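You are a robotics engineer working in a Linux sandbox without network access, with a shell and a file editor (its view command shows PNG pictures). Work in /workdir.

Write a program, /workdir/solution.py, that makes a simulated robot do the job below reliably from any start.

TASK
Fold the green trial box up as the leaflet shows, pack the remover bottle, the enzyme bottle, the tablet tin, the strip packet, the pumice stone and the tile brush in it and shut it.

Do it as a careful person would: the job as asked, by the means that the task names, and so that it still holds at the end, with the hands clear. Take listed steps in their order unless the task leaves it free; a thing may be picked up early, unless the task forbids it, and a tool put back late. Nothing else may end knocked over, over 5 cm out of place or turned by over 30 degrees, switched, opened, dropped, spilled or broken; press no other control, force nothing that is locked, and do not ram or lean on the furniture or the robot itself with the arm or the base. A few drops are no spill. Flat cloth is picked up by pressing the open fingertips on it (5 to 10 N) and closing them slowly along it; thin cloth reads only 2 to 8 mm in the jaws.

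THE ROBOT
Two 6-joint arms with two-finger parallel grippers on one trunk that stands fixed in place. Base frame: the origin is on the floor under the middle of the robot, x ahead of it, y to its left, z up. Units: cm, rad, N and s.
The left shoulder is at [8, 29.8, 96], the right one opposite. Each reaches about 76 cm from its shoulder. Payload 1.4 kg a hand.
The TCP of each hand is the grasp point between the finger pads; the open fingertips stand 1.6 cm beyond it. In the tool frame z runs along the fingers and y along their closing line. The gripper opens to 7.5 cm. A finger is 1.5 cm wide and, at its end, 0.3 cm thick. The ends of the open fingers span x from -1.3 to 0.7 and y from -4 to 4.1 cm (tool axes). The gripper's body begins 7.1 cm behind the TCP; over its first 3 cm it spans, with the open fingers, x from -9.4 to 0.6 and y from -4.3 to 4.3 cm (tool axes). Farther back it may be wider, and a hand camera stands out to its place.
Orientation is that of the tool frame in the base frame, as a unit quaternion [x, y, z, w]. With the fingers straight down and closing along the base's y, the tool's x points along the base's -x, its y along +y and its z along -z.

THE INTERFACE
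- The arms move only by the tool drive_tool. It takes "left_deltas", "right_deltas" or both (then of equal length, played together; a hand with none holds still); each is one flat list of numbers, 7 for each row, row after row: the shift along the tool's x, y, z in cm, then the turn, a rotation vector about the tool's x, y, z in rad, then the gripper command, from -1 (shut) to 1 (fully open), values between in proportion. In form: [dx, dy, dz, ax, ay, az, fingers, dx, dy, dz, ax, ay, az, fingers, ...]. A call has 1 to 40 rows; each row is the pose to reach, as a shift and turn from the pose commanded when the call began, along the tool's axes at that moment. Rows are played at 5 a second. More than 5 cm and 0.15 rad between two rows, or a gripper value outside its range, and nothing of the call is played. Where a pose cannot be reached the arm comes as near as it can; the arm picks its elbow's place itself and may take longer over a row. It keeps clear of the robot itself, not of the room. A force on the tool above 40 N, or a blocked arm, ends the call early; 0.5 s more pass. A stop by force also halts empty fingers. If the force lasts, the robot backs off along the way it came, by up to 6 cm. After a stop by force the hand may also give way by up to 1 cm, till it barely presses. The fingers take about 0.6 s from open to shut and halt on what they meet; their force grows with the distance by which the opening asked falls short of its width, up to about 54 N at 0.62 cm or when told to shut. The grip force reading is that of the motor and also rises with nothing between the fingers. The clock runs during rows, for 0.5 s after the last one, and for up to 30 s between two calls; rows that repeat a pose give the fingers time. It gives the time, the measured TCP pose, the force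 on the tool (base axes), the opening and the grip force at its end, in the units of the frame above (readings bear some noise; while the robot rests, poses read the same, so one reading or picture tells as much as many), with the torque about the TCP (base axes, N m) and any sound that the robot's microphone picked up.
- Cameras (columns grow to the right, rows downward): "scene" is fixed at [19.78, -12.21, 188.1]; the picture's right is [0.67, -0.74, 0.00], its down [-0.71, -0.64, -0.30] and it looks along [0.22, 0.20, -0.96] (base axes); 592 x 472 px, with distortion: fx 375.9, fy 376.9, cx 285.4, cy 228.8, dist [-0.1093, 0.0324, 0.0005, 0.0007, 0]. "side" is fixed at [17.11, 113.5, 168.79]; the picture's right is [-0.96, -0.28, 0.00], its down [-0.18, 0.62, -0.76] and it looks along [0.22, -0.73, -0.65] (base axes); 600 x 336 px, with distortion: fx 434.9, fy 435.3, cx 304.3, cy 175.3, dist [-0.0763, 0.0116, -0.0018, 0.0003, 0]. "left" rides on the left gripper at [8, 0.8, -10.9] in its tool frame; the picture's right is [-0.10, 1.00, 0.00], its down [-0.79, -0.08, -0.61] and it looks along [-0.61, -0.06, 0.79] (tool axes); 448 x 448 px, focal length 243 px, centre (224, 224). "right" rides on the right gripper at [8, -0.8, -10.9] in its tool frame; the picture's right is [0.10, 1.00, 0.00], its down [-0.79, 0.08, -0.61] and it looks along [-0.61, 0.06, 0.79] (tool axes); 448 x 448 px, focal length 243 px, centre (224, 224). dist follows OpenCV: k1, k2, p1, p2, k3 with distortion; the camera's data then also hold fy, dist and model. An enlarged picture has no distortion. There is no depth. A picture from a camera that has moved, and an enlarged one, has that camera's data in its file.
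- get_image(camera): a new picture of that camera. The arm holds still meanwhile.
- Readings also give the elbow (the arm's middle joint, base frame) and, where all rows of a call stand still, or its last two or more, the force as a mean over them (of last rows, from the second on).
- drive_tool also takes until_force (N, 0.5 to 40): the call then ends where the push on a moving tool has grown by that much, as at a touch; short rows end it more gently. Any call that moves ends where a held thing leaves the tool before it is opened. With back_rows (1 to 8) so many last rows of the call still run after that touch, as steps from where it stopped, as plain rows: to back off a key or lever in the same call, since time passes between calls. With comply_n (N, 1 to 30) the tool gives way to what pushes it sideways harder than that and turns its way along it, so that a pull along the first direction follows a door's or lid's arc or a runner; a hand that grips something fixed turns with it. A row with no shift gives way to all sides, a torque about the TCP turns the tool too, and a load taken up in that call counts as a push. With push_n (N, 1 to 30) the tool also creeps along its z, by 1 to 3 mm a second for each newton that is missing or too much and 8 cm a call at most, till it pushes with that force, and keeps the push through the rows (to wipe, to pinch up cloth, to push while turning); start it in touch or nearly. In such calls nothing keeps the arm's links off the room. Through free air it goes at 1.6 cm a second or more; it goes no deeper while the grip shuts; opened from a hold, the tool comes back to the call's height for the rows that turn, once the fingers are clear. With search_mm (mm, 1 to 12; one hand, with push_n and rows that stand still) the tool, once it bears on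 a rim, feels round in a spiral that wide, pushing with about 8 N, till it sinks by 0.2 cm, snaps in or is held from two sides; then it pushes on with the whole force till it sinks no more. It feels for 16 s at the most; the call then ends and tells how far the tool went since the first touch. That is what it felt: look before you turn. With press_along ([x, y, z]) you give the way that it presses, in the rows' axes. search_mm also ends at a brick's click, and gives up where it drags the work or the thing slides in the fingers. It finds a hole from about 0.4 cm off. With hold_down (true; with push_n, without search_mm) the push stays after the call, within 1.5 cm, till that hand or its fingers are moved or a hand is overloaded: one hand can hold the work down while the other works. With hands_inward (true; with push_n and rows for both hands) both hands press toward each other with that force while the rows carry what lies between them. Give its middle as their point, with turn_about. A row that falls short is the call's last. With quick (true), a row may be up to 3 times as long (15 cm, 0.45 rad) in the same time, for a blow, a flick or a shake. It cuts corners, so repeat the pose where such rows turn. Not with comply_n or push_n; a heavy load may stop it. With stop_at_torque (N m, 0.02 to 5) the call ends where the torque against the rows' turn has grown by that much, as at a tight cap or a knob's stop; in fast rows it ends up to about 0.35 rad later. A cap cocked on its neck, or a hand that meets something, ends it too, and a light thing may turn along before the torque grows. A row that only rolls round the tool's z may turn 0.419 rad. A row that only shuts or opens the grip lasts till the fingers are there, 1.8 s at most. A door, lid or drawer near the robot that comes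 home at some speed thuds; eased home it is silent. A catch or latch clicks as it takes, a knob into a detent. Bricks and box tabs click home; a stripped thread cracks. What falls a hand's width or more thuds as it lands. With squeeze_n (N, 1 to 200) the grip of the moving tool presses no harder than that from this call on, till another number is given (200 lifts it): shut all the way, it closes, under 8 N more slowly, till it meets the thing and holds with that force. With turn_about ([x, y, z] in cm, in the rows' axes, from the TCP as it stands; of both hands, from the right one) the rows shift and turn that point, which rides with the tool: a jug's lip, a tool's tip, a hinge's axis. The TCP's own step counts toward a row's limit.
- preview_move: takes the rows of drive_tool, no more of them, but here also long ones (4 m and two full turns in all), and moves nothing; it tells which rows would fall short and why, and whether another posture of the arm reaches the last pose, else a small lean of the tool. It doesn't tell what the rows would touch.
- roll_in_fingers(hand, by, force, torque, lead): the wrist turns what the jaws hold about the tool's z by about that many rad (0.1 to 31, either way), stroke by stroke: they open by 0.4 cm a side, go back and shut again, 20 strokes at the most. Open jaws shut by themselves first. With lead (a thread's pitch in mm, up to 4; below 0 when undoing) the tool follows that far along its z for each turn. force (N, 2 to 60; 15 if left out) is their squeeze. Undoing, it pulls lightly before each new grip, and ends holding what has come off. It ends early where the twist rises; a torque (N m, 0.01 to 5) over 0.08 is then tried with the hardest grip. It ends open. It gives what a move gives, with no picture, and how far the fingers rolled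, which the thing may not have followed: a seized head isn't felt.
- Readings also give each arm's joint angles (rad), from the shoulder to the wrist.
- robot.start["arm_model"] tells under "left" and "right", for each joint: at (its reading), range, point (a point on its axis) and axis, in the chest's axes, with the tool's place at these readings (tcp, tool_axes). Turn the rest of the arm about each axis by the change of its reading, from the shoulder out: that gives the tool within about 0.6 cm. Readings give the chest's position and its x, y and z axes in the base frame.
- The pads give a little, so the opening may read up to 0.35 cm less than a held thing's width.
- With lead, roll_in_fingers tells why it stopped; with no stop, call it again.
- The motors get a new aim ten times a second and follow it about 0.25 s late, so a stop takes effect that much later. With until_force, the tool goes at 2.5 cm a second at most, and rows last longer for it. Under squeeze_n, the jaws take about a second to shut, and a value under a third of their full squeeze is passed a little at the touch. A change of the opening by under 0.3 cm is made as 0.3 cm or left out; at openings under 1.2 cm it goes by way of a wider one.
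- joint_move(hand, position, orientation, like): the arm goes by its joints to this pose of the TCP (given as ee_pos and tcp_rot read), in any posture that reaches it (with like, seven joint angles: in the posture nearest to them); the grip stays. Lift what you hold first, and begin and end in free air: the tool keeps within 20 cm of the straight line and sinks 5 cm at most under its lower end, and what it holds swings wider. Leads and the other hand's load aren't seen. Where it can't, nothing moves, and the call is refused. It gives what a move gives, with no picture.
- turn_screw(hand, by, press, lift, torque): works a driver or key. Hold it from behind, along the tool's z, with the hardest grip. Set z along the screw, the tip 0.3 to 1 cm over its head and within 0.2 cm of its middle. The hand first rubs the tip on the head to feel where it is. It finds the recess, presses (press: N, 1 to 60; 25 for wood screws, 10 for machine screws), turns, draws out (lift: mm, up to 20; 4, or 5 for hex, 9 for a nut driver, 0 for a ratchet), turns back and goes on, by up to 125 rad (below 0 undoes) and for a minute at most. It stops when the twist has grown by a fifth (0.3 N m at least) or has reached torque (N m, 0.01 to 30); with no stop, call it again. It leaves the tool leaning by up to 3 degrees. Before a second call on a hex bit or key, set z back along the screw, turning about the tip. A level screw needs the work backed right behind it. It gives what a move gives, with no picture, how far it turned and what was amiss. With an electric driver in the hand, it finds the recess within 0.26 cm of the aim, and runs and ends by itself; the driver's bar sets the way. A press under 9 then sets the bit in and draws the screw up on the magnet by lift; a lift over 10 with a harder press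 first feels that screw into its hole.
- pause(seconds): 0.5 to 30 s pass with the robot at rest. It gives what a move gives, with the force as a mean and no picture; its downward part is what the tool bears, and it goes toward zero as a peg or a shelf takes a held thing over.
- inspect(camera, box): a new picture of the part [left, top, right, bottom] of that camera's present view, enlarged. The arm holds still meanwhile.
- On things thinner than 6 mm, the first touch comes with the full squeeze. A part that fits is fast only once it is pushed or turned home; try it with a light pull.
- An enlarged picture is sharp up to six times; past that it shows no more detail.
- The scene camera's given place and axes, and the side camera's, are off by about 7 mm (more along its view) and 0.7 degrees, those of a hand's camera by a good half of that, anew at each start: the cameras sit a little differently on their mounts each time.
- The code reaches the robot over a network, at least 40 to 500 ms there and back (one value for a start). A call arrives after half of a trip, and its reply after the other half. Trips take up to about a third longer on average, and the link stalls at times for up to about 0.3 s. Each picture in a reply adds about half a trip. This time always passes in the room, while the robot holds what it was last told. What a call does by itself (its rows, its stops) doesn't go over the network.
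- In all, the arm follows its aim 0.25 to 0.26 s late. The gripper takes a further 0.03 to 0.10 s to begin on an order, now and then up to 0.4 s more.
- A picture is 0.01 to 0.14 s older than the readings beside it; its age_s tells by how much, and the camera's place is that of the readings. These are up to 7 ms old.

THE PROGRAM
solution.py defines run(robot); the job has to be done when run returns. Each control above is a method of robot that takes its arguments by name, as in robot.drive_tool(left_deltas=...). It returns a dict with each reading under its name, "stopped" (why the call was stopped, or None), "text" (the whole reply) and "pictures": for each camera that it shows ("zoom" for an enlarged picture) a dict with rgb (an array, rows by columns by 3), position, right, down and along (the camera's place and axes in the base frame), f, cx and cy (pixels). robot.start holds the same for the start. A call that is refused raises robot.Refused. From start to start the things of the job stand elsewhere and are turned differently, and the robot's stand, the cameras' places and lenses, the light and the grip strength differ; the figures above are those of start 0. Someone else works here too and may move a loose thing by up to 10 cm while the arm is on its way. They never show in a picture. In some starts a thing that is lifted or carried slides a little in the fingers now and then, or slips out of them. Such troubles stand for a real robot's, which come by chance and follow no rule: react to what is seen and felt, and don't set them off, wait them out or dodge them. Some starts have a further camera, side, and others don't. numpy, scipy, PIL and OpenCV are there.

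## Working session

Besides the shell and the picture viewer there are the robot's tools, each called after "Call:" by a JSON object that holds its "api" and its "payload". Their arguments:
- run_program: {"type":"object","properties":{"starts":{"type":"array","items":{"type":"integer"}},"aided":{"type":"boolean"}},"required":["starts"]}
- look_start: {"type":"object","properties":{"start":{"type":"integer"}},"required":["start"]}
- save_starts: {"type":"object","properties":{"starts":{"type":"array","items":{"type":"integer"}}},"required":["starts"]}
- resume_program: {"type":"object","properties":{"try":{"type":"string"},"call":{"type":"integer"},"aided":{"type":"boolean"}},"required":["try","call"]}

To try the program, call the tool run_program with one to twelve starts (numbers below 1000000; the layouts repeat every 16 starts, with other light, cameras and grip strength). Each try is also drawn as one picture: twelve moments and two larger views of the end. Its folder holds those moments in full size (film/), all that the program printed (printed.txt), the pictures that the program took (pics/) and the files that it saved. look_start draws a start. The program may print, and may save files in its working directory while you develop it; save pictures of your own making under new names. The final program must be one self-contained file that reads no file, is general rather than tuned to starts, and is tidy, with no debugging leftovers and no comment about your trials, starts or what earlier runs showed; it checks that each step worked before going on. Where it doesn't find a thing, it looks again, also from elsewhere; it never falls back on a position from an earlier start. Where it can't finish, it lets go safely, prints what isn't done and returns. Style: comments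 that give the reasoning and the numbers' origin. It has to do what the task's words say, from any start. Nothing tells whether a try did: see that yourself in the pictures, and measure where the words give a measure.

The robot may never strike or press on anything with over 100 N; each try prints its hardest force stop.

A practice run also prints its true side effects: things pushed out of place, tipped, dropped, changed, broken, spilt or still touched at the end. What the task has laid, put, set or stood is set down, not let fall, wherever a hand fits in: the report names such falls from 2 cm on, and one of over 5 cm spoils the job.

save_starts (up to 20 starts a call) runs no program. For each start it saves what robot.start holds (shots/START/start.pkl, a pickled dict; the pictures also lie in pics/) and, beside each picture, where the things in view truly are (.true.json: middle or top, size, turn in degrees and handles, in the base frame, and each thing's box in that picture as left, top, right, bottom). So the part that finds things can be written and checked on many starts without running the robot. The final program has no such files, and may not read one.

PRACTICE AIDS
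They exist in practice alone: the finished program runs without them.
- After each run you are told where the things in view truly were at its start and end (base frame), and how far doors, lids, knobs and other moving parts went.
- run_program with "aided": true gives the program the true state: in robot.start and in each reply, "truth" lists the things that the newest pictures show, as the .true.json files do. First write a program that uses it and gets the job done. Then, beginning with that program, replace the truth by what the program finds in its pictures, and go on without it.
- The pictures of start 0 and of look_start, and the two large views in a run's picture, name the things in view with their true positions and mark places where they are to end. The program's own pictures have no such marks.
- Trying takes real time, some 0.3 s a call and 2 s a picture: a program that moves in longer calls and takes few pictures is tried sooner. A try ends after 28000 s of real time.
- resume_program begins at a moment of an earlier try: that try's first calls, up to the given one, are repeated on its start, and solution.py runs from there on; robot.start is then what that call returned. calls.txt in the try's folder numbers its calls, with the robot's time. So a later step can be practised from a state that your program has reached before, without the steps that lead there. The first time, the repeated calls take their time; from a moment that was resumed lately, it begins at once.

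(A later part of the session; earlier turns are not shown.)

```bash
cd /workdir && cat core.py rig.py
```

```text
import re
from collections import namedtuple
from contextlib import suppress
from copy import copy
from itertools import product

import cv2
import numpy as np
from scipy.spatial import cKDTree
from scipy.spatial.distance import cdist
from scipy.spatial.transform import Rotation

HANDS = ("left", "right")
TABLE = 74.0
U, V, UP = np.eye(3)
rad = np.radians


LOG = [lambda *a: None, lambda *a: None]


def log(*a):
    LOG[0](*a)


def peek(*a):
    return LOG[1](*a)


class Trouble(Exception):
    """A step could not be done."""


def unit(v):
    v = np.array(v, float)
    return v / np.linalg.norm(v)


def wrap(angle):
    return (angle + np.pi) % (2 * np.pi) - np.pi


def turn(axis, angle):
    """Rotation matrix about a unit axis (angle in rad)."""
    return rotmat(np.multiply(axis, angle))


def rotvec(R):
    return cv2.Rodrigues(np.ascontiguousarray(R))[0].ravel()


def rotmat(v):
    return cv2.Rodrigues(np.array(v, float))[0]


def cross(a, b):
    return a[..., [1, 2, 0]] * b[..., [2, 0, 1]] - a[..., [2, 0, 1]] * b[..., [1, 2, 0]]


def frame(z, y):
    """Tool orientation with the fingers along z, closing as nearly as possible along y."""
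    z = unit(z)
    y = np.array(y, float)
    y = unit(y - z * (y @ z))
    return np.column_stack([cross(y, z), y, z])


JOINTS = [0, 1, 3, 4, 5, 6]
STIFFNESS = np.array([80, 80, 80, 10, 10, 10.0])
UPRIGHT = np.array([0, 0, 1, 1, 1, 0]) * np.pi / 2
TIP = 1.3


class Arm:
    def __init__(self, model, chest):
        self.at = np.array(model["at"])[JOINTS]
        self.limits = np.array(model["range"])[JOINTS]
        self.points = np.array(model["point"])[JOINTS] + chest
        self.axes = np.array([unit(model["axis"][j]) for j in JOINTS])
        self.tcp = np.array(model["tcp"]) + chest
        self.tool = Rotation.from_matrix(np.array(model["tool_axes"]).T).as_matrix()
        p, self.down, points, axes = self.chain(UPRIGHT)
        self.senses = np.sign((axes * [UP, V, V, V, U, UP]).sum(1))
        wrist = np.r_[points[5][:2], points[4][2]]
        self.wrist = self.down.T @ (wrist - p)
        self.links = np.diff([complex(x, z) for x, _, z in (*points[:4], wrist)])

    def chain(self, q):
        R, t, points, axes = np.eye(3), np.zeros(3), [], []
        for point, axis, angle in zip(self.points, self.axes, q - self.at):
            points.append(R @ point + t)
            axes.append(R @ axis)
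            r = turn(axis, angle)
            t, R = t + R @ (point - r @ point), R @ r
        return R @ self.tcp + t, R @ self.tool, np.array(points), np.array(axes)

    def inverse(self, p, R):
        """Joint angles for a pose, elbow up (None: too far)."""
        x, y, z = p + R @ self.wrist - self.points[0]
        yaw = np.arctan2(y, x)
        M = turn(UP, -yaw) @ R @ self.down.T
        pitch, roll, spin = np.arctan2(M[0, 2], M[2, 2]), -np.arcsin(np.clip(M[1, 2], -1, 1)), np.arctan2(M[1, 0], M[1, 1])
        shoulder, upper, fore, last = self.links
        span = complex(np.hypot(x, y), z) - shoulder - last * np.exp(-1j * pitch)
        bend = (abs(span) ** 2 - abs(upper) ** 2 - abs(fore) ** 2) / (2 * abs(upper) * abs(fore))
        if abs(bend) > 1:
            return None
        elbow = np.angle(fore / upper) + np.arccos(bend)
        lift = np.angle((upper + fore * np.exp(-1j * elbow)) / span)
        return wrap(UPRIGHT + self.senses * [yaw, lift, elbow, pitch - lift - elbow, roll, spin])


HAND_SPHERES = np.array([(*p, 2.2) for p in np.linspace((8.85, 0, -12), (1.06, 0, -10.5), 4)]
                        + [(x, y, -6.3, 1.85) for x in (-8.85, -4.5, -0.2) for y in (-5.3, 0, 5.3)]
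                        + [(-4.4, 0, z, 3.95) for z in (-11, -14, -17)])
FINGER_SPHERES = np.array([(-0.1, 0.15, 0.7, 0.7), (-0.4, 0.4, -1, 1), (-0.5, 0.9, -3, 1.2), (-3.3, 0.7, -3, 1.2)])
PLATE = np.array([-20, -42.1, 79.8]), np.array([15.7, 42.1, 85.0])


def spheres(chain, width):
    p, R, points, _ = chain
    fingers = FINGER_SPHERES + [0, width / 2, 0, 0]
    hand = np.vstack([fingers, fingers * [1, -1, 1, 1], HAND_SPHERES])
    t = np.linspace(0, 1, 7)[:, None]
    centres = np.vstack([hand[:, :3] @ R.T + p, points[4] + t[::3] * (points[3] - points[4]), points[3] + t * (points[2] - points[3])])
    return centres, np.r_[hand[:, 3], [3.95] * 3, [5.55] * 7]


def plate_gap(centres, radii):
    d = np.maximum(PLATE[0] - centres, centres - PLATE[1])
    return (np.linalg.norm(np.maximum(d, 0), axis=1) - radii).min()
from vis import *

NO_FORCE = np.zeros(6)
PARK = np.array([-0.8, 0.1, 1.6, 1.3, 1.57, 0.0])


Body = namedtuple("Body", "centres aimed radii slack")
Choice = namedtuple("Choice", "result score margin swept")
NO_CHOICE = Choice(None, -99, -99, None)
ARM_GAP = 1.2
BALL = np.array([5.5 * unit(d) for d in product((-1, 0, 1), repeat=3) if any(d)])


def mutual_gap(a, b):
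    return (np.minimum(cdist(a.centres, b.centres), cdist(a.aimed, b.aimed)) - a.radii[:, None] - b.radii).min()


class Hand(Arm):
    def __init__(self, name, start):
        super().__init__(start["arm_model"][name], np.array(start["chest position"]))
        self.name = name
        self.side = 1 if name == "left" else -1
        self.lag_middle = np.array([0, -2, -3, 1, 0, 0]) / 1000
        self.lag_half = np.array([5.5, 27, 16, 11, 13, 13]) / 1000
        self.backlash = np.array([3, 1, 0.5, 1, 2, 1.5]) / 1000
        self.way = np.zeros(6)
        self.q = np.array(start[name + "_joint angles"])[JOINTS]
        self.goal, self.sent = self.q.copy(), self.q.copy()
        self.opening = self.width = start[name + "_width"]
        self.force, self.felt = NO_FORCE, np.zeros(3)
        self.set_error(np.zeros(18))
        eye, axes = pose_of(start["pictures"][name])
        R = Rotation.from_quat(start[name + "_tcp_rot"]).as_matrix()
        self.mount = R.T @ (eye - start[name + "_ee_pos"]), R.T @ axes
        self.load, self.astray = None, False

    def set_error(self, x):
        self.error = np.array(x)
        self.base_turn, self.camera_turn = rotmat(x[6:9]), rotmat(x[15:18])
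        self.base_shift = self.points[0] - self.base_turn @ self.points[0] + x[9:12]

    def true_chain(self, q):
        p, R, points, axes = self.chain(q + self.error[:6])
        B = self.base_turn
        return B @ p + self.base_shift, B @ R, points @ B.T + self.base_shift, axes @ B.T

    def pose(self, q):
        return self.true_chain(q)[:2]

    def ik(self, p, R):
        q = self.inverse(self.base_turn.T @ (p - self.base_shift), self.base_turn.T @ R)
        return None if q is None else q - self.error[:6]

    def reach(self, p, R):
        """Joint angles for a pose on a line; it may be missed by 1 cm of reach or by 0.1 rad at a stop."""
        for short in (0, 0.5, 1):
            q = self.ik(p - short * unit(p - self.points[1]), R)
            if q is not None and np.abs(np.clip(q, *self.limits.T) - q).max() < 0.1:
                return q
        raise Trouble(f"the {self.name} arm can't reach {np.round(p, 1)}")

    def links_now(self):
        return self.q - self.way * self.backlash

    def now(self):
        return self.pose(self.links_now())

    def camera(self, q):
        p, R = self.pose(q)
        return p + R @ (self.mount[0] + self.error[12:15]), R @ self.mount[1] @ self.camera_turn

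    def push(self, q, load):
        """How far the joints' aims must lie beyond q for the tool to exert this force (N) and moment about the TCP (N cm)."""
        if not load.any():
            return 0.0
        p, _, points, axes = self.true_chain(q)
        return (cross(axes, p - points) @ load[:3] + axes @ load[3:]) / 100 / STIFFNESS

    def hardness(self, q):
        """Upright stiffness at the TCP (N/cm): the higher, the more the joints' friction upsets a light touch."""
        p, _, points, axes = self.true_chain(q)
        J = cross(axes, p - points).T
        return np.linalg.inv(J / (100 * STIFFNESS) @ J.T)[2, 2]

    def body(self, q, width, force=NO_FORCE):
        """The arm's spheres where they truly are, and where the controller takes its aim to be."""
        aim = q + self.push(q, force)
        chain = self.chain(aim)
        (centres, radii), (aimed, _) = spheres(self.true_chain(q), width), spheres(chain, width)
        stretch = np.abs(self.links[1:3]).sum() - np.linalg.norm(cross(chain[2][3] - chain[2][1], chain[3][1]))
        stops = min(np.minimum(a - self.limits[:, 0], self.limits[:, 1] - a).min() for a in (q, aim)) - 0.03
        return Body(centres, aimed, radii, min(20 * stops, 2 * stretch - 0.5, plate_gap(aimed, radii) - 0.9, plate_gap(centres, radii) + 0.3))

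    def body_now(self):
        return self.body(self.goal, self.opening, self.force)

    def solids(self, whole=True):
        """Convex solids that enclose the fingers and the rest of the hand, and those for the links."""
        p, R, points, _ = self.true_chain(self.links_now())
        half = self.width / 2
        finger = np.array([(x, half + y, z) for xs, ys, z in (((-1.2, 1), (-0.3, 0.6), 1.9), ((-6.5, 1), (-0.3, 2.2), -3), ((-9, 1), (-0.3, 3), -7)) for x in xs for y in ys])
        parts = [finger, finger * [1, -1, 1], list(product((-9.8, 1.2), (-7, 7), (-5, -9)))]
        if whole:
            parts += [list(product((-8.6, 0), (-4.2, 4.2), (-9, -20))), list(product((0, 11), (-2.2, 2.2), (-8.5, -14)))]
        return [np.array(part) @ R.T + p for part in parts] + [np.vstack([a + BALL, b + BALL]) for a, b in zip(points[:4], points[1:5]) if whole]


class Frame:
    """Axes that lie on the table."""

    def __init__(self, x=0.0, y=0.0, yaw=0.0):
        self.place(x, y, yaw)

    def place(self, x, y, yaw):
        self.p, self.yaw, self.R = np.array([x, y, TABLE]), yaw, turn(UP, yaw)

    def at(self, *place):
        return self.p + self.R @ np.array(place, float)

    def local(self, points):
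        return (points - self.p) @ self.R


def apart(a, b):
    """How far (cm) two places of the box lie apart at its walls."""
    return np.linalg.norm(a.p - b.p) + 15 * abs(wrap(a.yaw - b.yaw))


def panel_cloud(outline, spacing=0.9):
    polygon = np.array(outline, np.float32)
    lo, hi = polygon.min(0), polygon.max(0)
    grid = [(u, v) for u in np.linspace(lo[0], hi[0], int((hi[0] - lo[0]) / spacing) + 2)
            for v in np.linspace(lo[1], hi[1], int((hi[1] - lo[1]) / spacing) + 2)]
    return np.array([(u, v, 0) for u, v in grid if cv2.pointPolygonTest(polygon, (float(u), float(v)), True) > -0.2])


PANEL_CLOUDS = {name: panel_cloud(panel[3]) for name, panel in PANELS.items()}


class Box(Frame):
    def __init__(self, x, y, yaw, angles={}):
        super().__init__(x, y, yaw)
        self.angles = dict(angles)

    def seen_from(self, view):
        return view.R.T @ self.R, view.R.T @ (self.p - view.p)

    def plates(self):
        """The panels' corners in the box frame."""
        return faces(np.eye(3), np.zeros(3), panel_poses(self.angles))

    def cloud(self, names=PANELS):
        poses = panel_poses(self.angles)
        return np.vstack([PANEL_CLOUDS[n] @ poses[n][0].T + poses[n][1] for n in names]) @ self.R.T + self.p


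class To:
    """A waypoint: where a point of the tool is to be, the tool's orientation, its opening and the force it exerts."""

    def __init__(self, hand, place, R, point, width, force, rows):
        self.hand, self.place, self.R, self.point = hand, place, R, point
        self.width, self.force, self.rows = width, np.r_[force, cross(R @ point, force)], rows

    def joints(self):
        return self.hand.ik(self.place - self.R @ self.point, self.R)


def leaning(azimuth, tilt, spin):
    """Tool orientation with the hand leaning tilt degrees toward azimuth; spin 0 puts the camera on that side too."""
    return turn(UP, rad(azimuth)) @ turn(V, rad(tilt)) @ turn(UP, rad(spin)) @ frame(-UP, -V)


def tip_corners(width):
    return np.array([(x, s * (width / 2 + t), TIP) for x in (-0.85, 0.65) for t in (0, 0.3) for s in (1, -1)])


def lowest(R, width):
    """The fingertip's corner that is nearest the table, in the tool frame."""
    C = tip_corners(width)
    return C[np.argmin(C @ R[2])]


class Finger:
    """A point of a hand, steered in a frame on the table."""

    def __init__(self, hand, frame, R, width=0.0, point=None):
        self.hand, self.frame, self.R, self.width = hand, frame, R, width
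        self.point = lowest(R, width) if point is None else np.array(point, float)
        self.level, self.trim = 0.0, np.zeros(3)

    def to(self, place, force=(0, 0, 0), rows=1, R=None, width=None, point=None):
        F = self.frame
        return To(self.hand, F.at(*(place + self.trim)) + self.level * UP, F.R @ (self.R if R is None else R),
                  self.point if point is None else np.array(point, float), self.width if width is None else width,
                  F.R @ np.array(force, float), rows)

    def where(self, point=None):
        p, R = self.hand.now()
        return self.frame.local(p + R @ (self.point if point is None else point)) - self.level * UP


class Cloud:
    def __init__(self, *parts):
        self.tree = cKDTree(np.vstack([*parts, [0, 0, -1000]]))

    def gap(self, centres, radii):
        return (self.tree.query(centres, distance_upper_bound=12)[0] - radii).min()


def subdivided(rows):
    """The rows with others put between them, so that no step passes the drive's limits of 5 cm and 0.15 rad."""
    fine = {hand: [(hand.sent, hand.opening, hand.goal, hand.way, hand.force)] for hand in rows}
    for step in zip(*rows.values()):
        parts = 1
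        for hand, row in zip(rows, step):
            (p0, R0), (p1, R1) = hand.chain(fine[hand][-1][0])[:2], hand.chain(row[0])[:2]
            parts = max(parts, int(max(np.linalg.norm(p1 - p0) / 4.6, np.linalg.norm(rotvec(R0.T @ R1)) / 0.14)) + 1)
        for hand, row in zip(rows, step):
            last = fine[hand][-1]
            fine[hand] += [tuple(a + (b - a) * i / parts for a, b in zip(last, row)) for i in range(1, parts + 1)]
    return {hand: r[1:] for hand, r in fine.items()}


class Rig:
    def __init__(self, robot):
        self.robot = robot
        self.hands = {h: Hand(h, robot.start) for h in HANDS}
        self.left, self.right = self.hands["left"], self.hands["right"]
        self.left.other, self.right.other = self.right, self.left
        self.fixed = {c: View(p) for c, p in robot.start["pictures"].items() if c not in HANDS}
        self.box, self.holder, self.edge, self.clicks, self.strokes = None, None, None, 0, 0
        self.obstacles, self.items, self.wood = {}, {}, {}

    def read(self, reply):
        self.reply = reply
        self.clicks += str(reply.get("heard")).count("click")
        for h, hand in self.hands.items():
            hand.q = np.array(reply[h + "_joint angles"])[JOINTS]
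            hand.width = reply[h + "_width"]
            hand.felt = np.array(reply.get(h + "_mean force", reply[h + "_wrist_force"]))

    def pause(self, seconds):
        self.read(self.robot.pause(seconds=seconds))

    def play(self, paths, rest=2, dither=0, period=1, **options):
        """paths: hand -> rows of (joint angles, opening, force)."""
        count = max(map(len, paths.values())) + rest
        rows = {}
        for hand, path in paths.items():
            last, way, rows[hand] = hand.links_now(), hand.way, []
            for k, (q, width, force) in enumerate(path + [path[-1]] * (count - len(path))):
                way = np.clip(way + (q - last) / 0.002, -1, 1)
                shake = dither * (-1) ** (k // period) * (k < count - 1) * np.array([1, 1, -1, 1, 1, 1])
                sent = q + hand.lag_middle + (shake if dither else way) * hand.lag_half + way * hand.backlash + hand.push(q, force)
                rows[hand].append((np.clip(sent, hand.limits[:, 0] + 0.005, hand.limits[:, 1] - 0.005), width, q, way, force))
                last = q
        while rows[hand]:
            rows = self.send(subdivided(rows), options)

    def send(self, rows, options):
        """Play as many of the rows as one call takes; returns those that are left."""
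        deltas = {}
        for hand, r in rows.items():
            p0, R0 = hand.chain(hand.sent)[:2]
            flat = []
            for row in r[:40]:
                p, R = hand.chain(row[0])[:2]
                flat += [*(R0.T @ (p - p0)), *rotvec(R0.T @ R), np.clip(row[1] / 3.75 - 1, -1, 1)]
            deltas[hand.name + "_deltas"] = [float(x) for x in flat]
        reply = self.robot.drive_tool(**deltas, **options)
        self.read(reply)
        stopped, row = reply["stopped"], re.search(r"row (\d+)", reply["stopped"] or "")
        played = int(row[1]) if row else 40
        for hand, r in rows.items():
            hand.sent, hand.opening, hand.goal, hand.way, hand.force = r[:played][-1]
        left = {hand: r[played:] for hand, r in rows.items()}
        short = [f"{k}: {v}" for k, v in reply.items() if "out of reach" in k]
        if stopped or short:
            log("STOP", stopped, short, [(h.name, h.felt, round(mutual_gap(h.body_now(), h.other.body_now()), 1), round(h.body_now().slack, 1)) for h in self.hands.values()])
        if stopped:
            # A stop sets the commanded poses of both hands to the measured ones.
            count = max(map(len, left.values())) + 1
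            for hand in self.hands.values():
                rest = [(hand.sent, hand.opening, hand.goal, hand.way, hand.force)] + left.get(hand, [])
                left[hand] = rest + rest[-1:] * (count - len(rest))
                hand.sent, hand.goal, hand.force, hand.astray = hand.q.copy(), hand.q.copy(), NO_FORCE, True
            # Card that gives way between the fingers is taken for a thing that has dropped out of them.
            if "left the tool" not in stopped or any(hand.load is not None for hand in rows):
                raise Trouble(stopped)
        for hand in rows:
            hand.astray |= any(line.startswith(hand.name) for line in short)
        if any(float(cm) > 1.5 for line in short for cm in re.findall(r"short by ([\d.]+) cm", line)):
            raise Trouble("a pose was out of reach")
        return left

    def line(self, hand, waypoints, speed):
        (p, R), width, force, point, rows = hand.pose(hand.goal), hand.opening, hand.force, waypoints[0].point, []
        place = p + R @ point
        for w in waypoints:
            spin = rotvec(R.T @ w.R)
            n = max(w.rows, int(np.ceil(max(np.linalg.norm(w.place - place), 12 * np.linalg.norm(spin)) / (speed / 5) - 1e-6)))
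            for t in np.arange(1, n + 1) / n:
                r = R @ rotmat(t * spin)
                q = hand.reach(place + t * (w.place - place) - r @ (point + t * (w.point - point)), r)
                rows.append((q, width + t * (w.width - width), force + t * (w.force - force)))
            place, R, width, force, point = w.place, w.R, w.width, w.force, w.point
        return rows

    def move(self, *waypoints, speed=8.0, **options):
        """Straight lines through the waypoints of one or both hands; speed in cm/s."""
        ways = {}
        for w in waypoints:
            ways.setdefault(w.hand, []).append(w)
        self.play({hand: self.line(hand, w, speed) for hand, w in ways.items()}, **options)

    def swing(self, routes, width):
        """Move in joint space through free air; routes: hand -> joint angles to pass through."""
        paths = {}
        for hand, stops in routes.items():
            path, last = paths.setdefault(hand, []), hand.goal
            for q in stops:
                n = int(np.max(np.abs(q - last) / [.09, .09, .1, .13, .13, .135])) + 1
                steps = np.arange(1, n + 1) / n
                if q is stops[-1]:
                    steps = 1 - (1 - np.arange(1, n + 4) / (n + 3)) ** 1.5
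                path += [(last + t * (q - last), width, NO_FORCE) for t in steps]
                last = q
        self.play(paths, rest=2)

    def surroundings(self):
        return Cloud(*self.obstacles.values(), *([self.box.cloud()] if self.box else []))

    def travel(self, hand, q, width=None):
        """Swing to q by the first of several routes that keeps clear of everything."""
        width = hand.opening if width is None else width
        wide = max(width, hand.opening)
        cloud, other = self.surroundings(), hand.other.body_now()

        def gaps(q):
            centres, _, radii, slack = body = hand.body(q, wide)
            if hand.load is not None:
                p, R = hand.pose(q)
                centres, radii = np.vstack([centres, hand.load @ R.T + p]), np.r_[radii, [1.0] * len(hand.load)]
            return np.array([cloud.gap(centres, radii), (centres[:, 2] - radii).min() - TABLE, mutual_gap(body, other) - 1, slack + 1.5])

        ends = [(end, np.minimum(gaps(end) - 0.3, 2.0)) for end in (hand.goal, q)]

        def shortfall(stops, enough):
            worst = 0.0
            for a, b in zip([hand.goal] + stops, stops):
                for t in np.linspace(0, 1, int(np.abs(b - a).max() / 0.05) + 2)[1:]:
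                    at = a + t * (b - a)
                    need = np.minimum(*(least + 5 * np.abs(at - end).max() for end, least in ends))
                    worst = max(worst, (np.minimum(need, 2.0) - gaps(at)).max())
                    if worst > enough:
                        return worst
            return worst

        def lifted(q, height, back):
            p, R = hand.pose(q)
            above = hand.ik(p + height * UP - back * R[:, 2], R)
            return [] if above is None else [np.clip(above, hand.limits[:, 0] + 0.06, hand.limits[:, 1] - 0.06)]

        def routes():
            yield []
            rng = np.random.default_rng(0)
            high = (hand.goal + q) / 2 * [1, 0, 0, 0, 0.5, 1] + [0, 0.05, 1.5, 1.0, 0.785, 0]
            for middle in [[], [high]] + [[high + rng.normal(0, [.4, .2, .3, .4, .3, .3])] for _ in range(25)]:
                for height, back in ((3, 3), (8, 0), (2, 8), (15, 0)):
                    yield lifted(hand.goal, height, back) + middle + lifted(q, height, back)

        best = 1e9, None
        for via in routes():
            best = min(best, (shortfall(via + [q], best[0]), via + [q]), key=lambda b: b[0])
            if best[0] <= 0:
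                break
        log("   travel", hand.name, q, "vias", len(best[1]) - 1, "short", round(best[0], 1))
        if best[0] > 2.0:
            raise Trouble(f"the {hand.name} arm has no free way")
        self.swing({hand: best[1]}, width)
        if (hand.astray or np.abs(hand.q - q).max() > 0.06) and hand.body_now().slack > 1:
            self.realign(hand)

    def realign(self, hand):
        """Rows count from the commanded pose, which a stop leaves unknown: a joint move sets it anew."""
        p, R = hand.chain(hand.sent)[:2]
        self.read(self.robot.joint_move(hand=hand.name, position=p.tolist(), orientation=Rotation.from_matrix(R).as_quat().tolist(),
                                        like=np.insert(hand.sent, 2, 0).tolist()))
        log("realign", 1000 * (hand.q - hand.goal))
        hand.astray = False

    def go(self, waypoint):
        q = waypoint.joints()
        if q is None or waypoint.hand.body(q, waypoint.width).slack < -1:
            raise Trouble(f"the {waypoint.hand.name} arm can't reach {np.round(waypoint.place, 1)}")
        other = waypoint.hand.other
        if not (self.holder and self.holder.hand is other) and mutual_gap(waypoint.hand.body(q, waypoint.width), other.body_now()) < 6:
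            self.park(other)
        self.travel(waypoint.hand, q, waypoint.width)

    def park(self, hand):
        if np.abs(hand.goal - PARK).max() > 0.05:
            self.travel(hand, PARK)

    def back_off(self):
        """After trouble: stop pushing, let go of the card, and draw both hands back along their fingers."""
        hands = sorted(self.hands.values(), key=lambda hand: bool(self.holder) and self.holder.hand is hand)
        self.holder = None
        for hand in hands:
            (p, R), hand.goal, hand.load = hand.now(), hand.links_now(), None
            here = To(hand, p, R, np.zeros(3), max(hand.opening, min(hand.width + 2, 7.5)), np.zeros(3), 4)
            for way in (UP - 6 * R[:, 2], 6 * UP, 2 * UP - 2 * R[:, 2]) if np.abs(hand.goal - PARK).max() > 0.2 else ():
                with suppress(Trouble):
                    self.move(here, To(hand, p + way, R, np.zeros(3), here.width, np.zeros(3), 1), squeeze_n=200)
                    break
        for hand in hands + hands[:1]:
            with suppress(Trouble):
                self.park(hand)

    def station(self, x, y, yaw, angles={}):
        """A place for the box, given relative to where the arms really stand."""
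        postures = [(hand, hand.inverse(np.array([40, 0, 77]), leaning(180, 0, 0))) for hand in self.hands.values()]
        shift = np.mean([hand.pose(q)[0] - hand.chain(q)[0] for hand, q in postures], 0)
        leaflet = self.obstacles["leaflet"]
        foot = leaflet[np.abs(leaflet[:, 1]) < 15, 0].min(initial=99)
        return Box(min(x + shift[0], foot - 15), y + shift[1], rad(yaw), angles)

    def look(self, camera, box=None):
        reply = self.robot.get_image(camera=camera) if box is None else self.robot.inspect(camera=camera, box=[int(b) for b in box])
        self.clicks += str(reply.get("heard")).count("click")
        view = View(next(iter(reply["pictures"].values())), self.wood.get(camera, WOOD))
        view.camera = camera
        if camera in HANDS:
            view.q = self.hands[camera].links_now()
            view.p, view.R = self.hands[camera].camera(view.q)
        else:
            view.p, view.R = self.fixed[camera].p, self.fixed[camera].R
        view.hide([np.array(list(product(*zip(*PLATE)))), *(solid for hand in self.hands.values() for solid in hand.solids(hand.name != camera))])
        return view

    def zoom(self, camera, points, margin=10):
        whole = self.fixed[camera]
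        px = whole.project(points)
        return self.look(camera, [*np.clip(px.min(0) - margin, 0, whole.size - 60), *np.clip(px.max(0) + margin, 60, whole.size)])


class Site:
    """What a step's hands have to keep clear of: the walls may be touched by the fingers only."""

    def __init__(self, obstacles, walls=(), other=None):
        self.obstacles, self.walls, self.other = Cloud(*obstacles), Cloud(*walls), other

    def rate(self, cost, result, waypoints):
        """The least room (cm) that these waypoints leave to stops, plate, table and obstacles, and what that is worth."""
        least, bodies = 9.0, []
        for w in waypoints:
            q = w.joints()
            if q is None:
                return NO_CHOICE
            centres, _, radii, slack = body = w.hand.body(q, w.width, w.force)
            least = min(least, slack, (centres[8:, 2] - radii[8:]).min() - TABLE - 0.3)
            if least > -1.5:
                least = min(least, self.obstacles.gap(centres, radii) - 0.5, self.walls.gap(centres[8:], radii[8:]),
                            mutual_gap(body, self.other) - ARM_GAP if self.other else 9)
            if least <= -1.5:
                return NO_CHOICE
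            bodies.append(body)
        swept = Body(*(np.concatenate(part) for part in list(zip(*bodies))[:3]), least)
        return Choice(result, worth(least) - cost, least, swept)

    def rank(self, options):
        """options: (cost, result, waypoints)."""
        return sorted((c for c in (self.rate(*o) for o in options) if c.result is not None), key=lambda c: -c.score)

    def choose(self, options):
        best = NO_CHOICE
        for option in sorted(options, key=lambda o: o[0]):
            if -option[0] <= best.score:
                break
            best = max(best, self.rate(*option), key=lambda c: c.score)
        return best


def chosen(choice, what):
    log("PLAN", what, round(choice.score, 1), round(choice.margin, 1))
    if choice.result is None:
        raise Trouble(f"the hands find no room to {what}")
    return choice.result


def worth(margin):
    return -2 * max(1.5 - margin, 0) - 8 * max(-margin, 0)


def pair(firsts, seconds, cost=lambda a, b: 0):
    """The best two choices, one of each ranked list, that keep clear of each other."""
    best = NO_CHOICE
    for a in firsts:
        for b in seconds:
            if a.score + b.score <= best.score:
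                break
            score = a.score + b.score - cost(a.result, b.result)
            if score > best.score:
                gap = mutual_gap(a.swept, b.swept) - ARM_GAP
                if gap > -1 and score + worth(gap) > best.score:
                    best = Choice((a.result, b.result), score + worth(gap), min(a.margin, b.margin, gap), None)
    return best
```

```bash
cd /workdir && cat fold.py
```

```text
from things import *

SIDES = {1: "far", -1: "near"}


def ramp(out, lean, slant, flip):
    """Tool orientation with one pad facing the box as a ramp; slant leans the hand along the edge, camera first."""
    tilt = turn(np.cross(UP, out), rad(lean))
    return frame(tilt @ turn(out, -flip * rad(slant)) @ -UP, tilt @ out * flip)


def pad_side(R, out):
    """Which finger (the sign of the tool's y) lies toward out."""
    return np.sign(R[:, 1] @ out)


class Arc:
    """A fingertip's way round a crease: angles (degrees) count from out toward over; radii is a table of (angle, radius)."""

    def __init__(self, hinge, out, over, *radii):
        self.hinge, self.out, self.over, self.radii = hinge, out, over, np.array(radii).T

    def ray(self, angle):
        return np.cos(rad(angle)) * self.out + np.sin(rad(angle)) * self.over

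    def at(self, angle, beyond=0.0):
        return self.hinge + (np.interp(angle, *self.radii) + beyond) * self.ray(angle)

    def angle(self, place):
        d = place - self.hinge
        return 90 + np.degrees(np.arctan2(-d @ self.out, d @ self.over))


def sweep(rig, finger, arc, goal, force, most, step=14):
    """Push a panel round its crease. Each aim lies just ahead of where the finger has really got to, and the push grows while it lags."""
    angle, more, stuck = arc.angle(finger.where()), 0.0, 0
    while angle < goal - 3 and stuck < 2:
        aim = min(angle + step, goal)
        rig.move(finger.to(arc.at(aim), force(angle) + more * arc.ray(angle + 90)), rest=1)
        last, angle = angle, arc.angle(finger.where())
        log("    sweep %.0f more %.1f" % (angle, more), finger.where() - arc.at(angle), finger.hand.felt)
        stuck += more >= most and angle < last + 2
        more = np.clip(more + 2.5 * (0.7 - (angle - last) / (aim - last)), -2, most)
    return angle


def raised(box, *stages):
    """Points of the panels that stand off the table, now and at these further stages of folding."""
    points = np.vstack([Box(*box.p[:2], box.yaw, {**box.angles, **stage}).cloud() for stage in ({}, *stages)])
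    return points[points[:, 2] > TABLE + 0.7]


def holders(rig, hand, box, spots, force, walls):
    """Ranked ways for this hand to press the box down at one of the spots."""
    def options():
        for azimuth, tilt, spin in product(range(0, 360, 45), (10, 22, 34, 46), (-100, -50, 0, 50, 100)):
            finger = Finger(hand, box, leaning(azimuth, tilt, spin))
            for u, v in spots:
                press = finger.to((u, v, 0.3), force)
                q = press.joints()
                give = 1 if q is None else np.abs(hand.push(q, press.force)[3:]).max()
                if give < 0.18:
                    yield (tilt / 40) ** 2 + abs(spin) / 300 + 5 * give, (finger, np.array([u, v, 0.0]), force), [press]
    return Site([*rig.obstacles.values(), walls]).rank(options())


def hold(rig, finger, spot, force):
    rig.go(finger.to(spot + 5 * UP))
    rig.move(finger.to(spot + UP), finger.to(spot + 0.2 * UP, rows=3), finger.to(spot + 0.2 * UP, force, 4))
    rig.holder, finger.spot = finger, spot
    log("  hold", finger.hand.name, spot, finger.where() - spot, finger.hand.felt)
    if finger.hand.felt[2] < 0.4 * -force[2]:
        finger.hand.astray = True
        raise Trouble(f"the {finger.hand.name} hand doesn't bear on the box")


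def let_go(rig):
    if rig.holder:
        finger, rig.holder = rig.holder, None
        place = finger.where()
        rig.move(finger.to(place, rows=3), finger.to(place + 6 * UP))


def with_holder(rig, what, hand, workers, spots, force, walls):
    """The best of these ways for one hand to work while the other holds the box down, which it then does."""
    if rig.holder and rig.holder.hand is hand.other and cdist([rig.holder.spot[:2]], spots).min() < 3:
        choice = pair(workers, [Choice(rig.holder, 0, 9, hand.other.body_now())])
        if choice.margin > 0:
            return chosen(choice, what)[0]
    let_go(rig)
    worker, holder = chosen(pair(workers, holders(rig, hand.other, rig.box, spots, force, walls)), what)
    hold(rig, *holder)
    return worker


def approach(rig, waypoint, *folds):
    """Go to the start of a step and take a last look from there: the plan holds only while the box is about where it was."""
    rig.go(waypoint)
    posture = waypoint.hand.goal
    if observe(rig, *folds) > 2.5:
        raise Trouble("the box has been moved")
    if not np.array_equal(posture, waypoint.hand.goal):
        rig.go(waypoint)


def touch_down(rig, finger, place):
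    """Set a fingertip on the table, which tells its true level. The joints' friction makes it land up to 1 cm off: then it hops once."""
    for _ in range(2):
        rig.move(finger.to(place + UP), finger.to(place - 0.2 * UP, rows=4), finger.to(place - 0.2 * UP, -3 * UP, 2))
        miss = finger.where() - place
        log("  down", miss, "level", round(finger.level, 2))
        finger.level += np.clip(miss[2], -1, 1)
        if np.linalg.norm(miss[:2]) < 0.65:
            break
        finger.trim = -0.5 * miss * (U + V)
        rig.move(finger.to(place + 2 * UP))
    finger.trim = np.zeros(3)


def pry(rig, finger, arc, radius, angle, push, lift, ease):
    """Lift a flat panel by a fingertip's friction on its cut edge, and let it spring back; the forces are eased to that share at the top."""
    def edge(share, push=0.0, lift=0.0, rows=1, beyond=0.0):
        return finger.to(arc.hinge + (radius + beyond) * arc.ray(share * angle), lift * UP - push * arc.out, rows)

    touch_down(rig, finger, arc.hinge + (radius + (1.15, 1.15, 1.5, 0.9, 1.8)[rig.strokes % 5]) * arc.out)
    rig.strokes += 1
    rig.move(edge(0, 0.3 * push, -3, 3), edge(0, push, -3, 4), edge(0, push, -3), edge(0, push, 0, 2), edge(0.4, push, lift, 7),
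             edge(1, ease * push, ease * lift, 7), edge(1, ease * push, ease * lift, 2), edge(1, rows=5, beyond=1.5))
    peek("pried")


def side_arc(hinge, out):
    return Arc(hinge, out, UP, (0, 4.95), (22, 4.75), (55, 4.6), (80, 4.1), (140, 4.2))


def side_workers(rig, hand, box, s):
    out = s * U

    def options():
        for v, slant, flip, lean in product((7, 3.5, 0, -3.5, -7), (0, 15, 30, 42), (1, -1), (18, 12)):
            finger, arc = Finger(hand, box, ramp(out, lean, slant, flip), 7.5), side_arc(10.15 * out + v * V, out)
            landing = finger.to(arc.at(0, 1.2))
            if landing.joints() is not None and landing.place[0] > rig.edge + 1:
                yield hand.hardness(landing.joints()) / 3 + (18 - lean) / 6, (finger, arc), \
                    [landing, finger.to(arc.at(0, 0.2), -12 * out), finger.to(arc.at(20, 0.3), 5 * UP - 15 * out),
                     *(finger.to(arc.at(a), push * arc.ray(a + 90)) for a, push in ((60, 4.5), (100, 4.5), (148, 12)))]
    return Site(rig.obstacles.values(), [raised(box)]).rank(options())


def plan_side(rig, box, s):
    name, best = SIDES[s], NO_CHOICE
    walls = raised(box, {name: 60}, {name: 100}, {name: 135})
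    for hand in rig.hands.values():
        workers = side_workers(rig, hand, box, s)
        if workers:
            spots = [(-s * u, -hand.side * v) for u in (2, 6) for v in (6, 2, -2)]
            best = max(best, pair(workers, holders(rig, hand.other, box, spots, 8 * s * U - 21 * UP, walls),
                                  lambda worker, holder: abs(worker[1].hinge[1] - holder[1][1]) / 6), key=lambda c: c.score)
    return best


def fold_side(rig, s):
    name, out = SIDES[s], s * U
    (finger, arc), holder = chosen(plan_side(rig, rig.box, s), f"raise the {name} side")
    log("side", finger.hand.name, arc.hinge, finger.R[:, 0], finger.R[:, 2])
    hold(rig, *holder)
    hover, rig.strokes = finger.to(arc.at(0, 1) + 5.5 * UP), 0
    approach(rig, hover)
    while (angle := rig.box.angles.get(name, 0)) < 13:
        if rig.strokes == 6:
            raise Trouble(f"the {name} side slips off the finger")
        pry(rig, finger, arc, 5.15, 34, 16 + 0.4 * rig.strokes, 5.5, 0.85)
        approach(rig, hover, name)
    if angle < 45:
        under = angle - 11
        rig.move(finger.to(arc.at(under, 1.2), rows=4), finger.to(arc.at(under), rows=4), finger.to(arc.at(under), -6 * out, 3),
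                 *(finger.to(arc.at(under + a), -push * out + 2 * UP, 3) for a, push in ((8, 7), (18, 7), (30, 4.5))))
    else:
        rig.move(finger.to(arc.at(angle - 22, 2)), finger.to(arc.at(angle - 5), 3 * arc.ray(angle + 90), 4))
    log("  engaged", round(arc.angle(finger.where())), finger.where() - arc.hinge, finger.hand.felt)
    if arc.angle(finger.where()) > angle + 50:
        rig.box.angles[name] = 0
        raise Trouble(f"the finger missed the {name} side")
    if sweep(rig, finger, arc, 132, lambda a: 4 * arc.ray(a + 90) - np.interp(a, (30, 60), (3, 0)) * arc.ray(a), 5) > 120:
        for push in (12, 15, 18):
            rig.move(finger.to(arc.at(148), push * arc.ray(238), 5))
            log("  overbent", push, round(arc.angle(finger.where())), finger.where() - arc.at(148), finger.hand.felt)
            if arc.angle(finger.where()) > 145:
                break
        if arc.angle(finger.where()) < 168:
            rig.pause(10)
        peek("overbent", name)
    rig.move(*(finger.to(arc.at(a), rows=2) for a in np.arange(min(arc.angle(finger.where()) - 10, 135), 60, -15)), finger.to(arc.hinge + 3 * out + 8 * UP))
    rig.box.angles.update({name: 90, ear_name(s, 1): -25, ear_name(s, -1): -25})
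    let_go(rig)


def plan_carry(rig, box, target):
    def options():
        for hand, s, v, slant, flip in product(rig.hands.values(), SIDES, (-3, 0, 3, 6), (0, 20), (1, -1)):
            R, grip = ramp(s * U, 0, slant, flip), np.array([10.15 * s, v, 3.4])
            here, there = Finger(hand, box, R, 4.0, (0, 0, 0)), Finger(hand, target, R, 4.0, (0, 0, 0))
            if box.angles.get(SIDES[s], 0) > 70:
                yield abs(v - 5) / 6 + slant / 50, (here, there, grip, s), [here.to(grip + 0.5 * s * U), here.to(grip + 5 * UP), there.to(grip), there.to(grip + 5 * UP)]
    return Site(rig.obstacles.values()).choose(options())


def carry_box(rig, target):
    """Slide the blank to another place by one of its raised sides."""
    box = rig.box
    here, there, grip, s = chosen(plan_carry(rig, box, target), "move the blank")
    free = grip + 0.3 * s * U
    rig.park(here.hand.other)
    approach(rig, here.to(free + 5 * UP))
    rig.move(here.to(free), here.to(grip, width=0, rows=5), rest=3)
    log("  gripped", here.hand.name, grip, here.hand.width)
    if here.hand.width < 0.08:
        raise Trouble("the fingers missed the side")
    rig.move(there.to(grip + 0.2 * UP, width=0), there.to(grip, width=0), speed=5)
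    box.place(*target.p[:2], target.yaw)
    rig.move(there.to(free, rows=4), there.to(free + 5 * UP))


def overhang(R, side, direction):
    """How far a fingertip stands out from its pad's end in a level direction, and how much farther the finger does for each cm above."""
    edges = np.array([(x, side * y, -1) for x in (-1, 0) for y in (0, 0.27)]) @ R.T
    corners = np.array([(x, side * y, 0) for x in (-0.75, 0.75) for y in (0, 0.3)]) @ R.T
    return (corners @ direction).max(), max(0, (edges @ direction / np.maximum(edges[:, 2], 0.1)).max())


def ear_name(s, e):
    return SIDES[s] + (" back ear" if e > 0 else " front ear")


def fold_ear(rig, s, e):
    box, out, name, hand = rig.box, s * U, ear_name(s, e), rig.left if e > 0 else rig.right
    hinge = np.array([s * (10.15 + 1.8 / np.tan(rad(box.angles[SIDES[s]]))), 8.8 * e, 1.8])
    arc, start = Arc(hinge, e * V, -out, (0, 4.2), (60, 4.2), (100, 3.8)), box.angles.get(name, 0) - 24

    def reach(finger, angle):
        tip, slope = overhang(finger.R, pad_side(finger.R, out), arc.ray(angle + 90))
        return tip + 3.2 * slope, slope

    def place(finger, angle):
        return arc.at(angle) - reach(finger, angle)[0] * arc.ray(angle + 90)

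    def options():
        for lean, slant, flip, twist in product((0, 8), (0, 15, 30), (1, -1), (-20, 0, 20)):
            R = turn(UP, rad(twist)) @ ramp(out, lean, slant, flip)
            finger = Finger(hand, box, R, 7.5, (-0.1, 3.75 * pad_side(R, out), TIP))
            cost = sum(reach(finger, a)[0] for a in (0, 0, 0, 25, 50, 100, 155)) / 2 + 15 * max(reach(finger, a)[1] for a in (15, 40))
            yield cost, finger, [finger.to(place(finger, start) + 4.5 * UP), *(finger.to(place(finger, a)) for a in (start, 45, 100, 155))]
    walls = raised(box, {name: 90})
    finger = with_holder(rig, f"fold the {name}", hand, Site(rig.obstacles.values(), [walls]).rank(options()), [(0, -14 * e), (-4, -14 * e)], -12 * UP, walls)
    log("ear", name, finger.R[:, 0], finger.R[:, 2], [round(reach(finger, a)[1], 2) for a in (0, 15, 40)])
    approach(rig, finger.to(place(finger, start) + 4.5 * UP), name)
    start = box.angles[name] - 24
    rig.move(finger.to(place(finger, start) + 4.5 * UP), finger.to(place(finger, start), rows=7), rest=1)
    if finger.where()[2] > 3:
        raise Trouble(f"the finger has landed on the {name}")
    box.angles[name] = 40
    rig.move(*(finger.to(place(finger, a), arc.ray(a + 90)) for a in np.linspace(start + 20, 155, 11)), rest=12)
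    log("  at", finger.where() - place(finger, 155), hand.felt)
    peek("held", name)
    reached = min(arc.angle(finger.where()), 150)
    rig.move(*(finger.to(place(finger, a)) for a in np.linspace(reached - 15, reached / 2, 4)), finger.to(place(finger, reached / 2 - 5) + 5.5 * UP))
    box.angles[name] = 0.56 * reached


def nudge_side(rig, s):
    """Folding its ears leaves a side leaning out, where the crease's friction keeps it: push it upright till the ears meet the floor."""
    box, out, hand = rig.box, s * U, rig.right

    def options():
        for v, lean, slant, flip in product((-6, -3, 0, 3, 6), (5, -8, -20), (0, 15, 30), (1, -1)):
            R = ramp(out, lean, slant, flip)
            finger, place = Finger(hand, box, R, 5.0, (0, 2.5 * pad_side(R, out), TIP)), (10.3 + 0.03 * max(-lean, 0)) * out + v * V + 3.4 * UP
            yield slant / 30 + abs(lean - 5) / 20, (finger, place), [finger.to(place + 2.8 * out + 4 * UP), finger.to(place + 2.8 * out), finger.to(place, -3 * out)]
    finger, place = with_holder(rig, f"right the {SIDES[s]} side", hand, Site(rig.obstacles.values(), [raised(box)]).rank(options()), [(0, 4)], -16 * UP, raised(box))
    approach(rig, finger.to(place + 2.8 * out + 4 * UP))
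    rig.move(finger.to(place + 2.8 * out), finger.to(place, -3 * out, 5), rest=4)
    log("  nudged", finger.where() - place)
    peek("nudged", SIDES[s])
    rig.move(finger.to(place + 2.5 * out, rows=4), finger.to(place + 2.5 * out + 4 * UP))
    box.angles[SIDES[s]] = 88


def raise_front(rig):
    """Pry the blank's front end off the table, slide a pad under it as a ramp, and lift it upright."""
    box, hand = rig.box, rig.right

    def options():
        for u, slant, flip, lean in product((0, -2.5, 2.5), (0, 15, 30), (1, -1), (45, 38)):
            steep, flat = (Finger(hand, box, ramp(-V, a, slant, flip), 7.5) for a in (18, lean))
            arc = Arc(np.array([u, -9.15, 0]), -V, UP, (0, 7.4))
            edge = arc.at(0, 3.74)
            q = steep.to(edge).joints()
            if q is not None:
                yield hand.hardness(q) / 3 + (45 - lean) / 7 + slant / 30, (steep, flat, arc, edge), \
                    [steep.to(edge - 1.3 * V), steep.to(edge, 12 * V), flat.to(edge - V), *(flat.to(arc.at(a)) for a in (0, 45, 95))]
    steep, flat, arc, edge = with_holder(rig, "raise the front", hand, Site(rig.obstacles.values(), [raised(box)]).rank(options()),
                                         [(u, 4) for u in (-3, 0, 3)], -6 * V - 20 * UP, raised(box, {"front": 45}, {"front": 90}))
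    log("front", edge, flat.R[:, 0], flat.R[:, 2])
    approach(rig, steep.to(edge - V + 4 * UP), "front")
    if box.angles["front"] < 16:
        pry(rig, steep, arc, 11.14, 22, 12, 2.5, 0.85)
        pry(rig, steep, arc, 11.14, 37, 8, 2.5, 0.55)
    flat.level = steep.level
    rig.move(flat.to(edge - 1.2 * V + UP), flat.to(edge - V, -3 * UP, 4))
    flat.level += np.clip(flat.where()[2], -1, 1)
    rig.move(flat.to(edge + 0.1 * UP, rows=3), flat.to(arc.at(0) + 0.3 * UP, 3.6 * V + 1.6 * UP, 8))
    log("  under", flat.where() - arc.at(0), hand.felt)
    if flat.where()[1] < edge[1] + 1.5:
        raise Trouble("the finger didn't get under the front")
    rig.move(*(flat.to(arc.at(a), 3 * arc.ray(a + 90)) for a in range(15, 88, 12)), rest=14)
    log("  up", flat.where() - arc.at(87))
    peek("held", "front")
    rig.move(*(flat.to(arc.at(a)) for a in (75, 60, 45)), flat.to(arc.at(35, 5)))
    box.angles["front"] = 52


def roll_over(rig):
    box, hand = rig.box, rig.right
    arc, start = Arc(-9.15 * V, -V, UP, (0, 9.7)), min(box.angles["front"], 65) - 18
    course = [(*arc.at(a)[1:], 3, 20, (a - 50) / 20 * arc.ray(a + 90)) for a in (start, 65, 90)]
    course += [(-7.6, 9.3, 5, 15, (0, 2.5, -2)), (-6.2, 8.2, 6, 8, (0, 1, -4)), (-5.5, 6.8, 5.6, 4, (0, 0, -5)), (-5.3, 5.4, 5, 0, (0, -1, -6)),
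               (-5.4, 4.0, 4.3, 0, (0, -1, -6)), (-5.6, 2.5, 3.9, 0, (0, 0, -6)), (-5.7, 1.1, 3.8, -3, (0, 0, -4)), (-7.0, 1.2, 2.9, -10, (0, 0, -2)),
               (-8.4, 1.2, 1.25, -15, (0, 0, 0))]

    def options():
        for u, slant, flip in product((0, -2), (0, 12, 24), (1, -1)):
            finger = Finger(hand, box, ramp(-V, 0, slant, flip))

            def to(v, z, width, lean, force=(0, 0, 0), rows=3, u=u, finger=finger, slant=slant, flip=flip):
                return finger.to((u, v, z), force, rows, ramp(-V, lean, slant, flip), width, (-0.1, pad_side(finger.R, V) * width / 2, TIP))
            yield abs(u) / 4 + slant / 24, to, [to(*c) for c in course[1::2]]
    to = with_holder(rig, "roll the inner wall over", hand, Site(rig.obstacles.values()).rank(options()), [(u, v) for u in (-3, 0, 3) for v in (4, 7.5)],
                     -16 * UP, raised(box, {"front": 90}, {"front": 90, "top": 90}))
    approach(rig, to(*arc.at(start, 3)[1:], 3, 20))
    rig.clicks, tips = 0, Finger(hand, box, np.eye(3), 0.0, (0, 0, TIP))
    rig.move(*(to(*c) for c in course), rest=4)
    log("  shut", tips.where(), hand.width, hand.felt, rig.clicks)
    peek("shut", "front", "top", "inner")
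    rig.move(to(-8.4, 1.0, 1.25, -15, -16 * UP), to(-8.4, 1.0, 1.6, -15, -12 * UP), rest=3)
    log("  drag", tips.where(), hand.width, hand.felt, rig.clicks)
    rig.move(to(-8.3, 1.0, 1.95, -15, -5 * UP), to(-8.0, 1.2, 2.8, -12), rest=3)
    rig.move(to(-7.4, 1.4, 2.8, 0), to(-7.4, 7.2, 2.8, 0), to(-8.55, 7.2, 0, 0), to(-8.55, 6.0, 0, 0))
    v = -17.1 - tips.where()[1]
    rig.move(to(v, 5.6, 0, 0, -16 * UP, 5), rest=4)
    log("  pressed", tips.where(), hand.felt, rig.clicks)
    rig.move(to(v, 5.6, 0, 0), to(v, 9, 0, 0))
    box.angles.update(front=90, top=86, inner=94)
```

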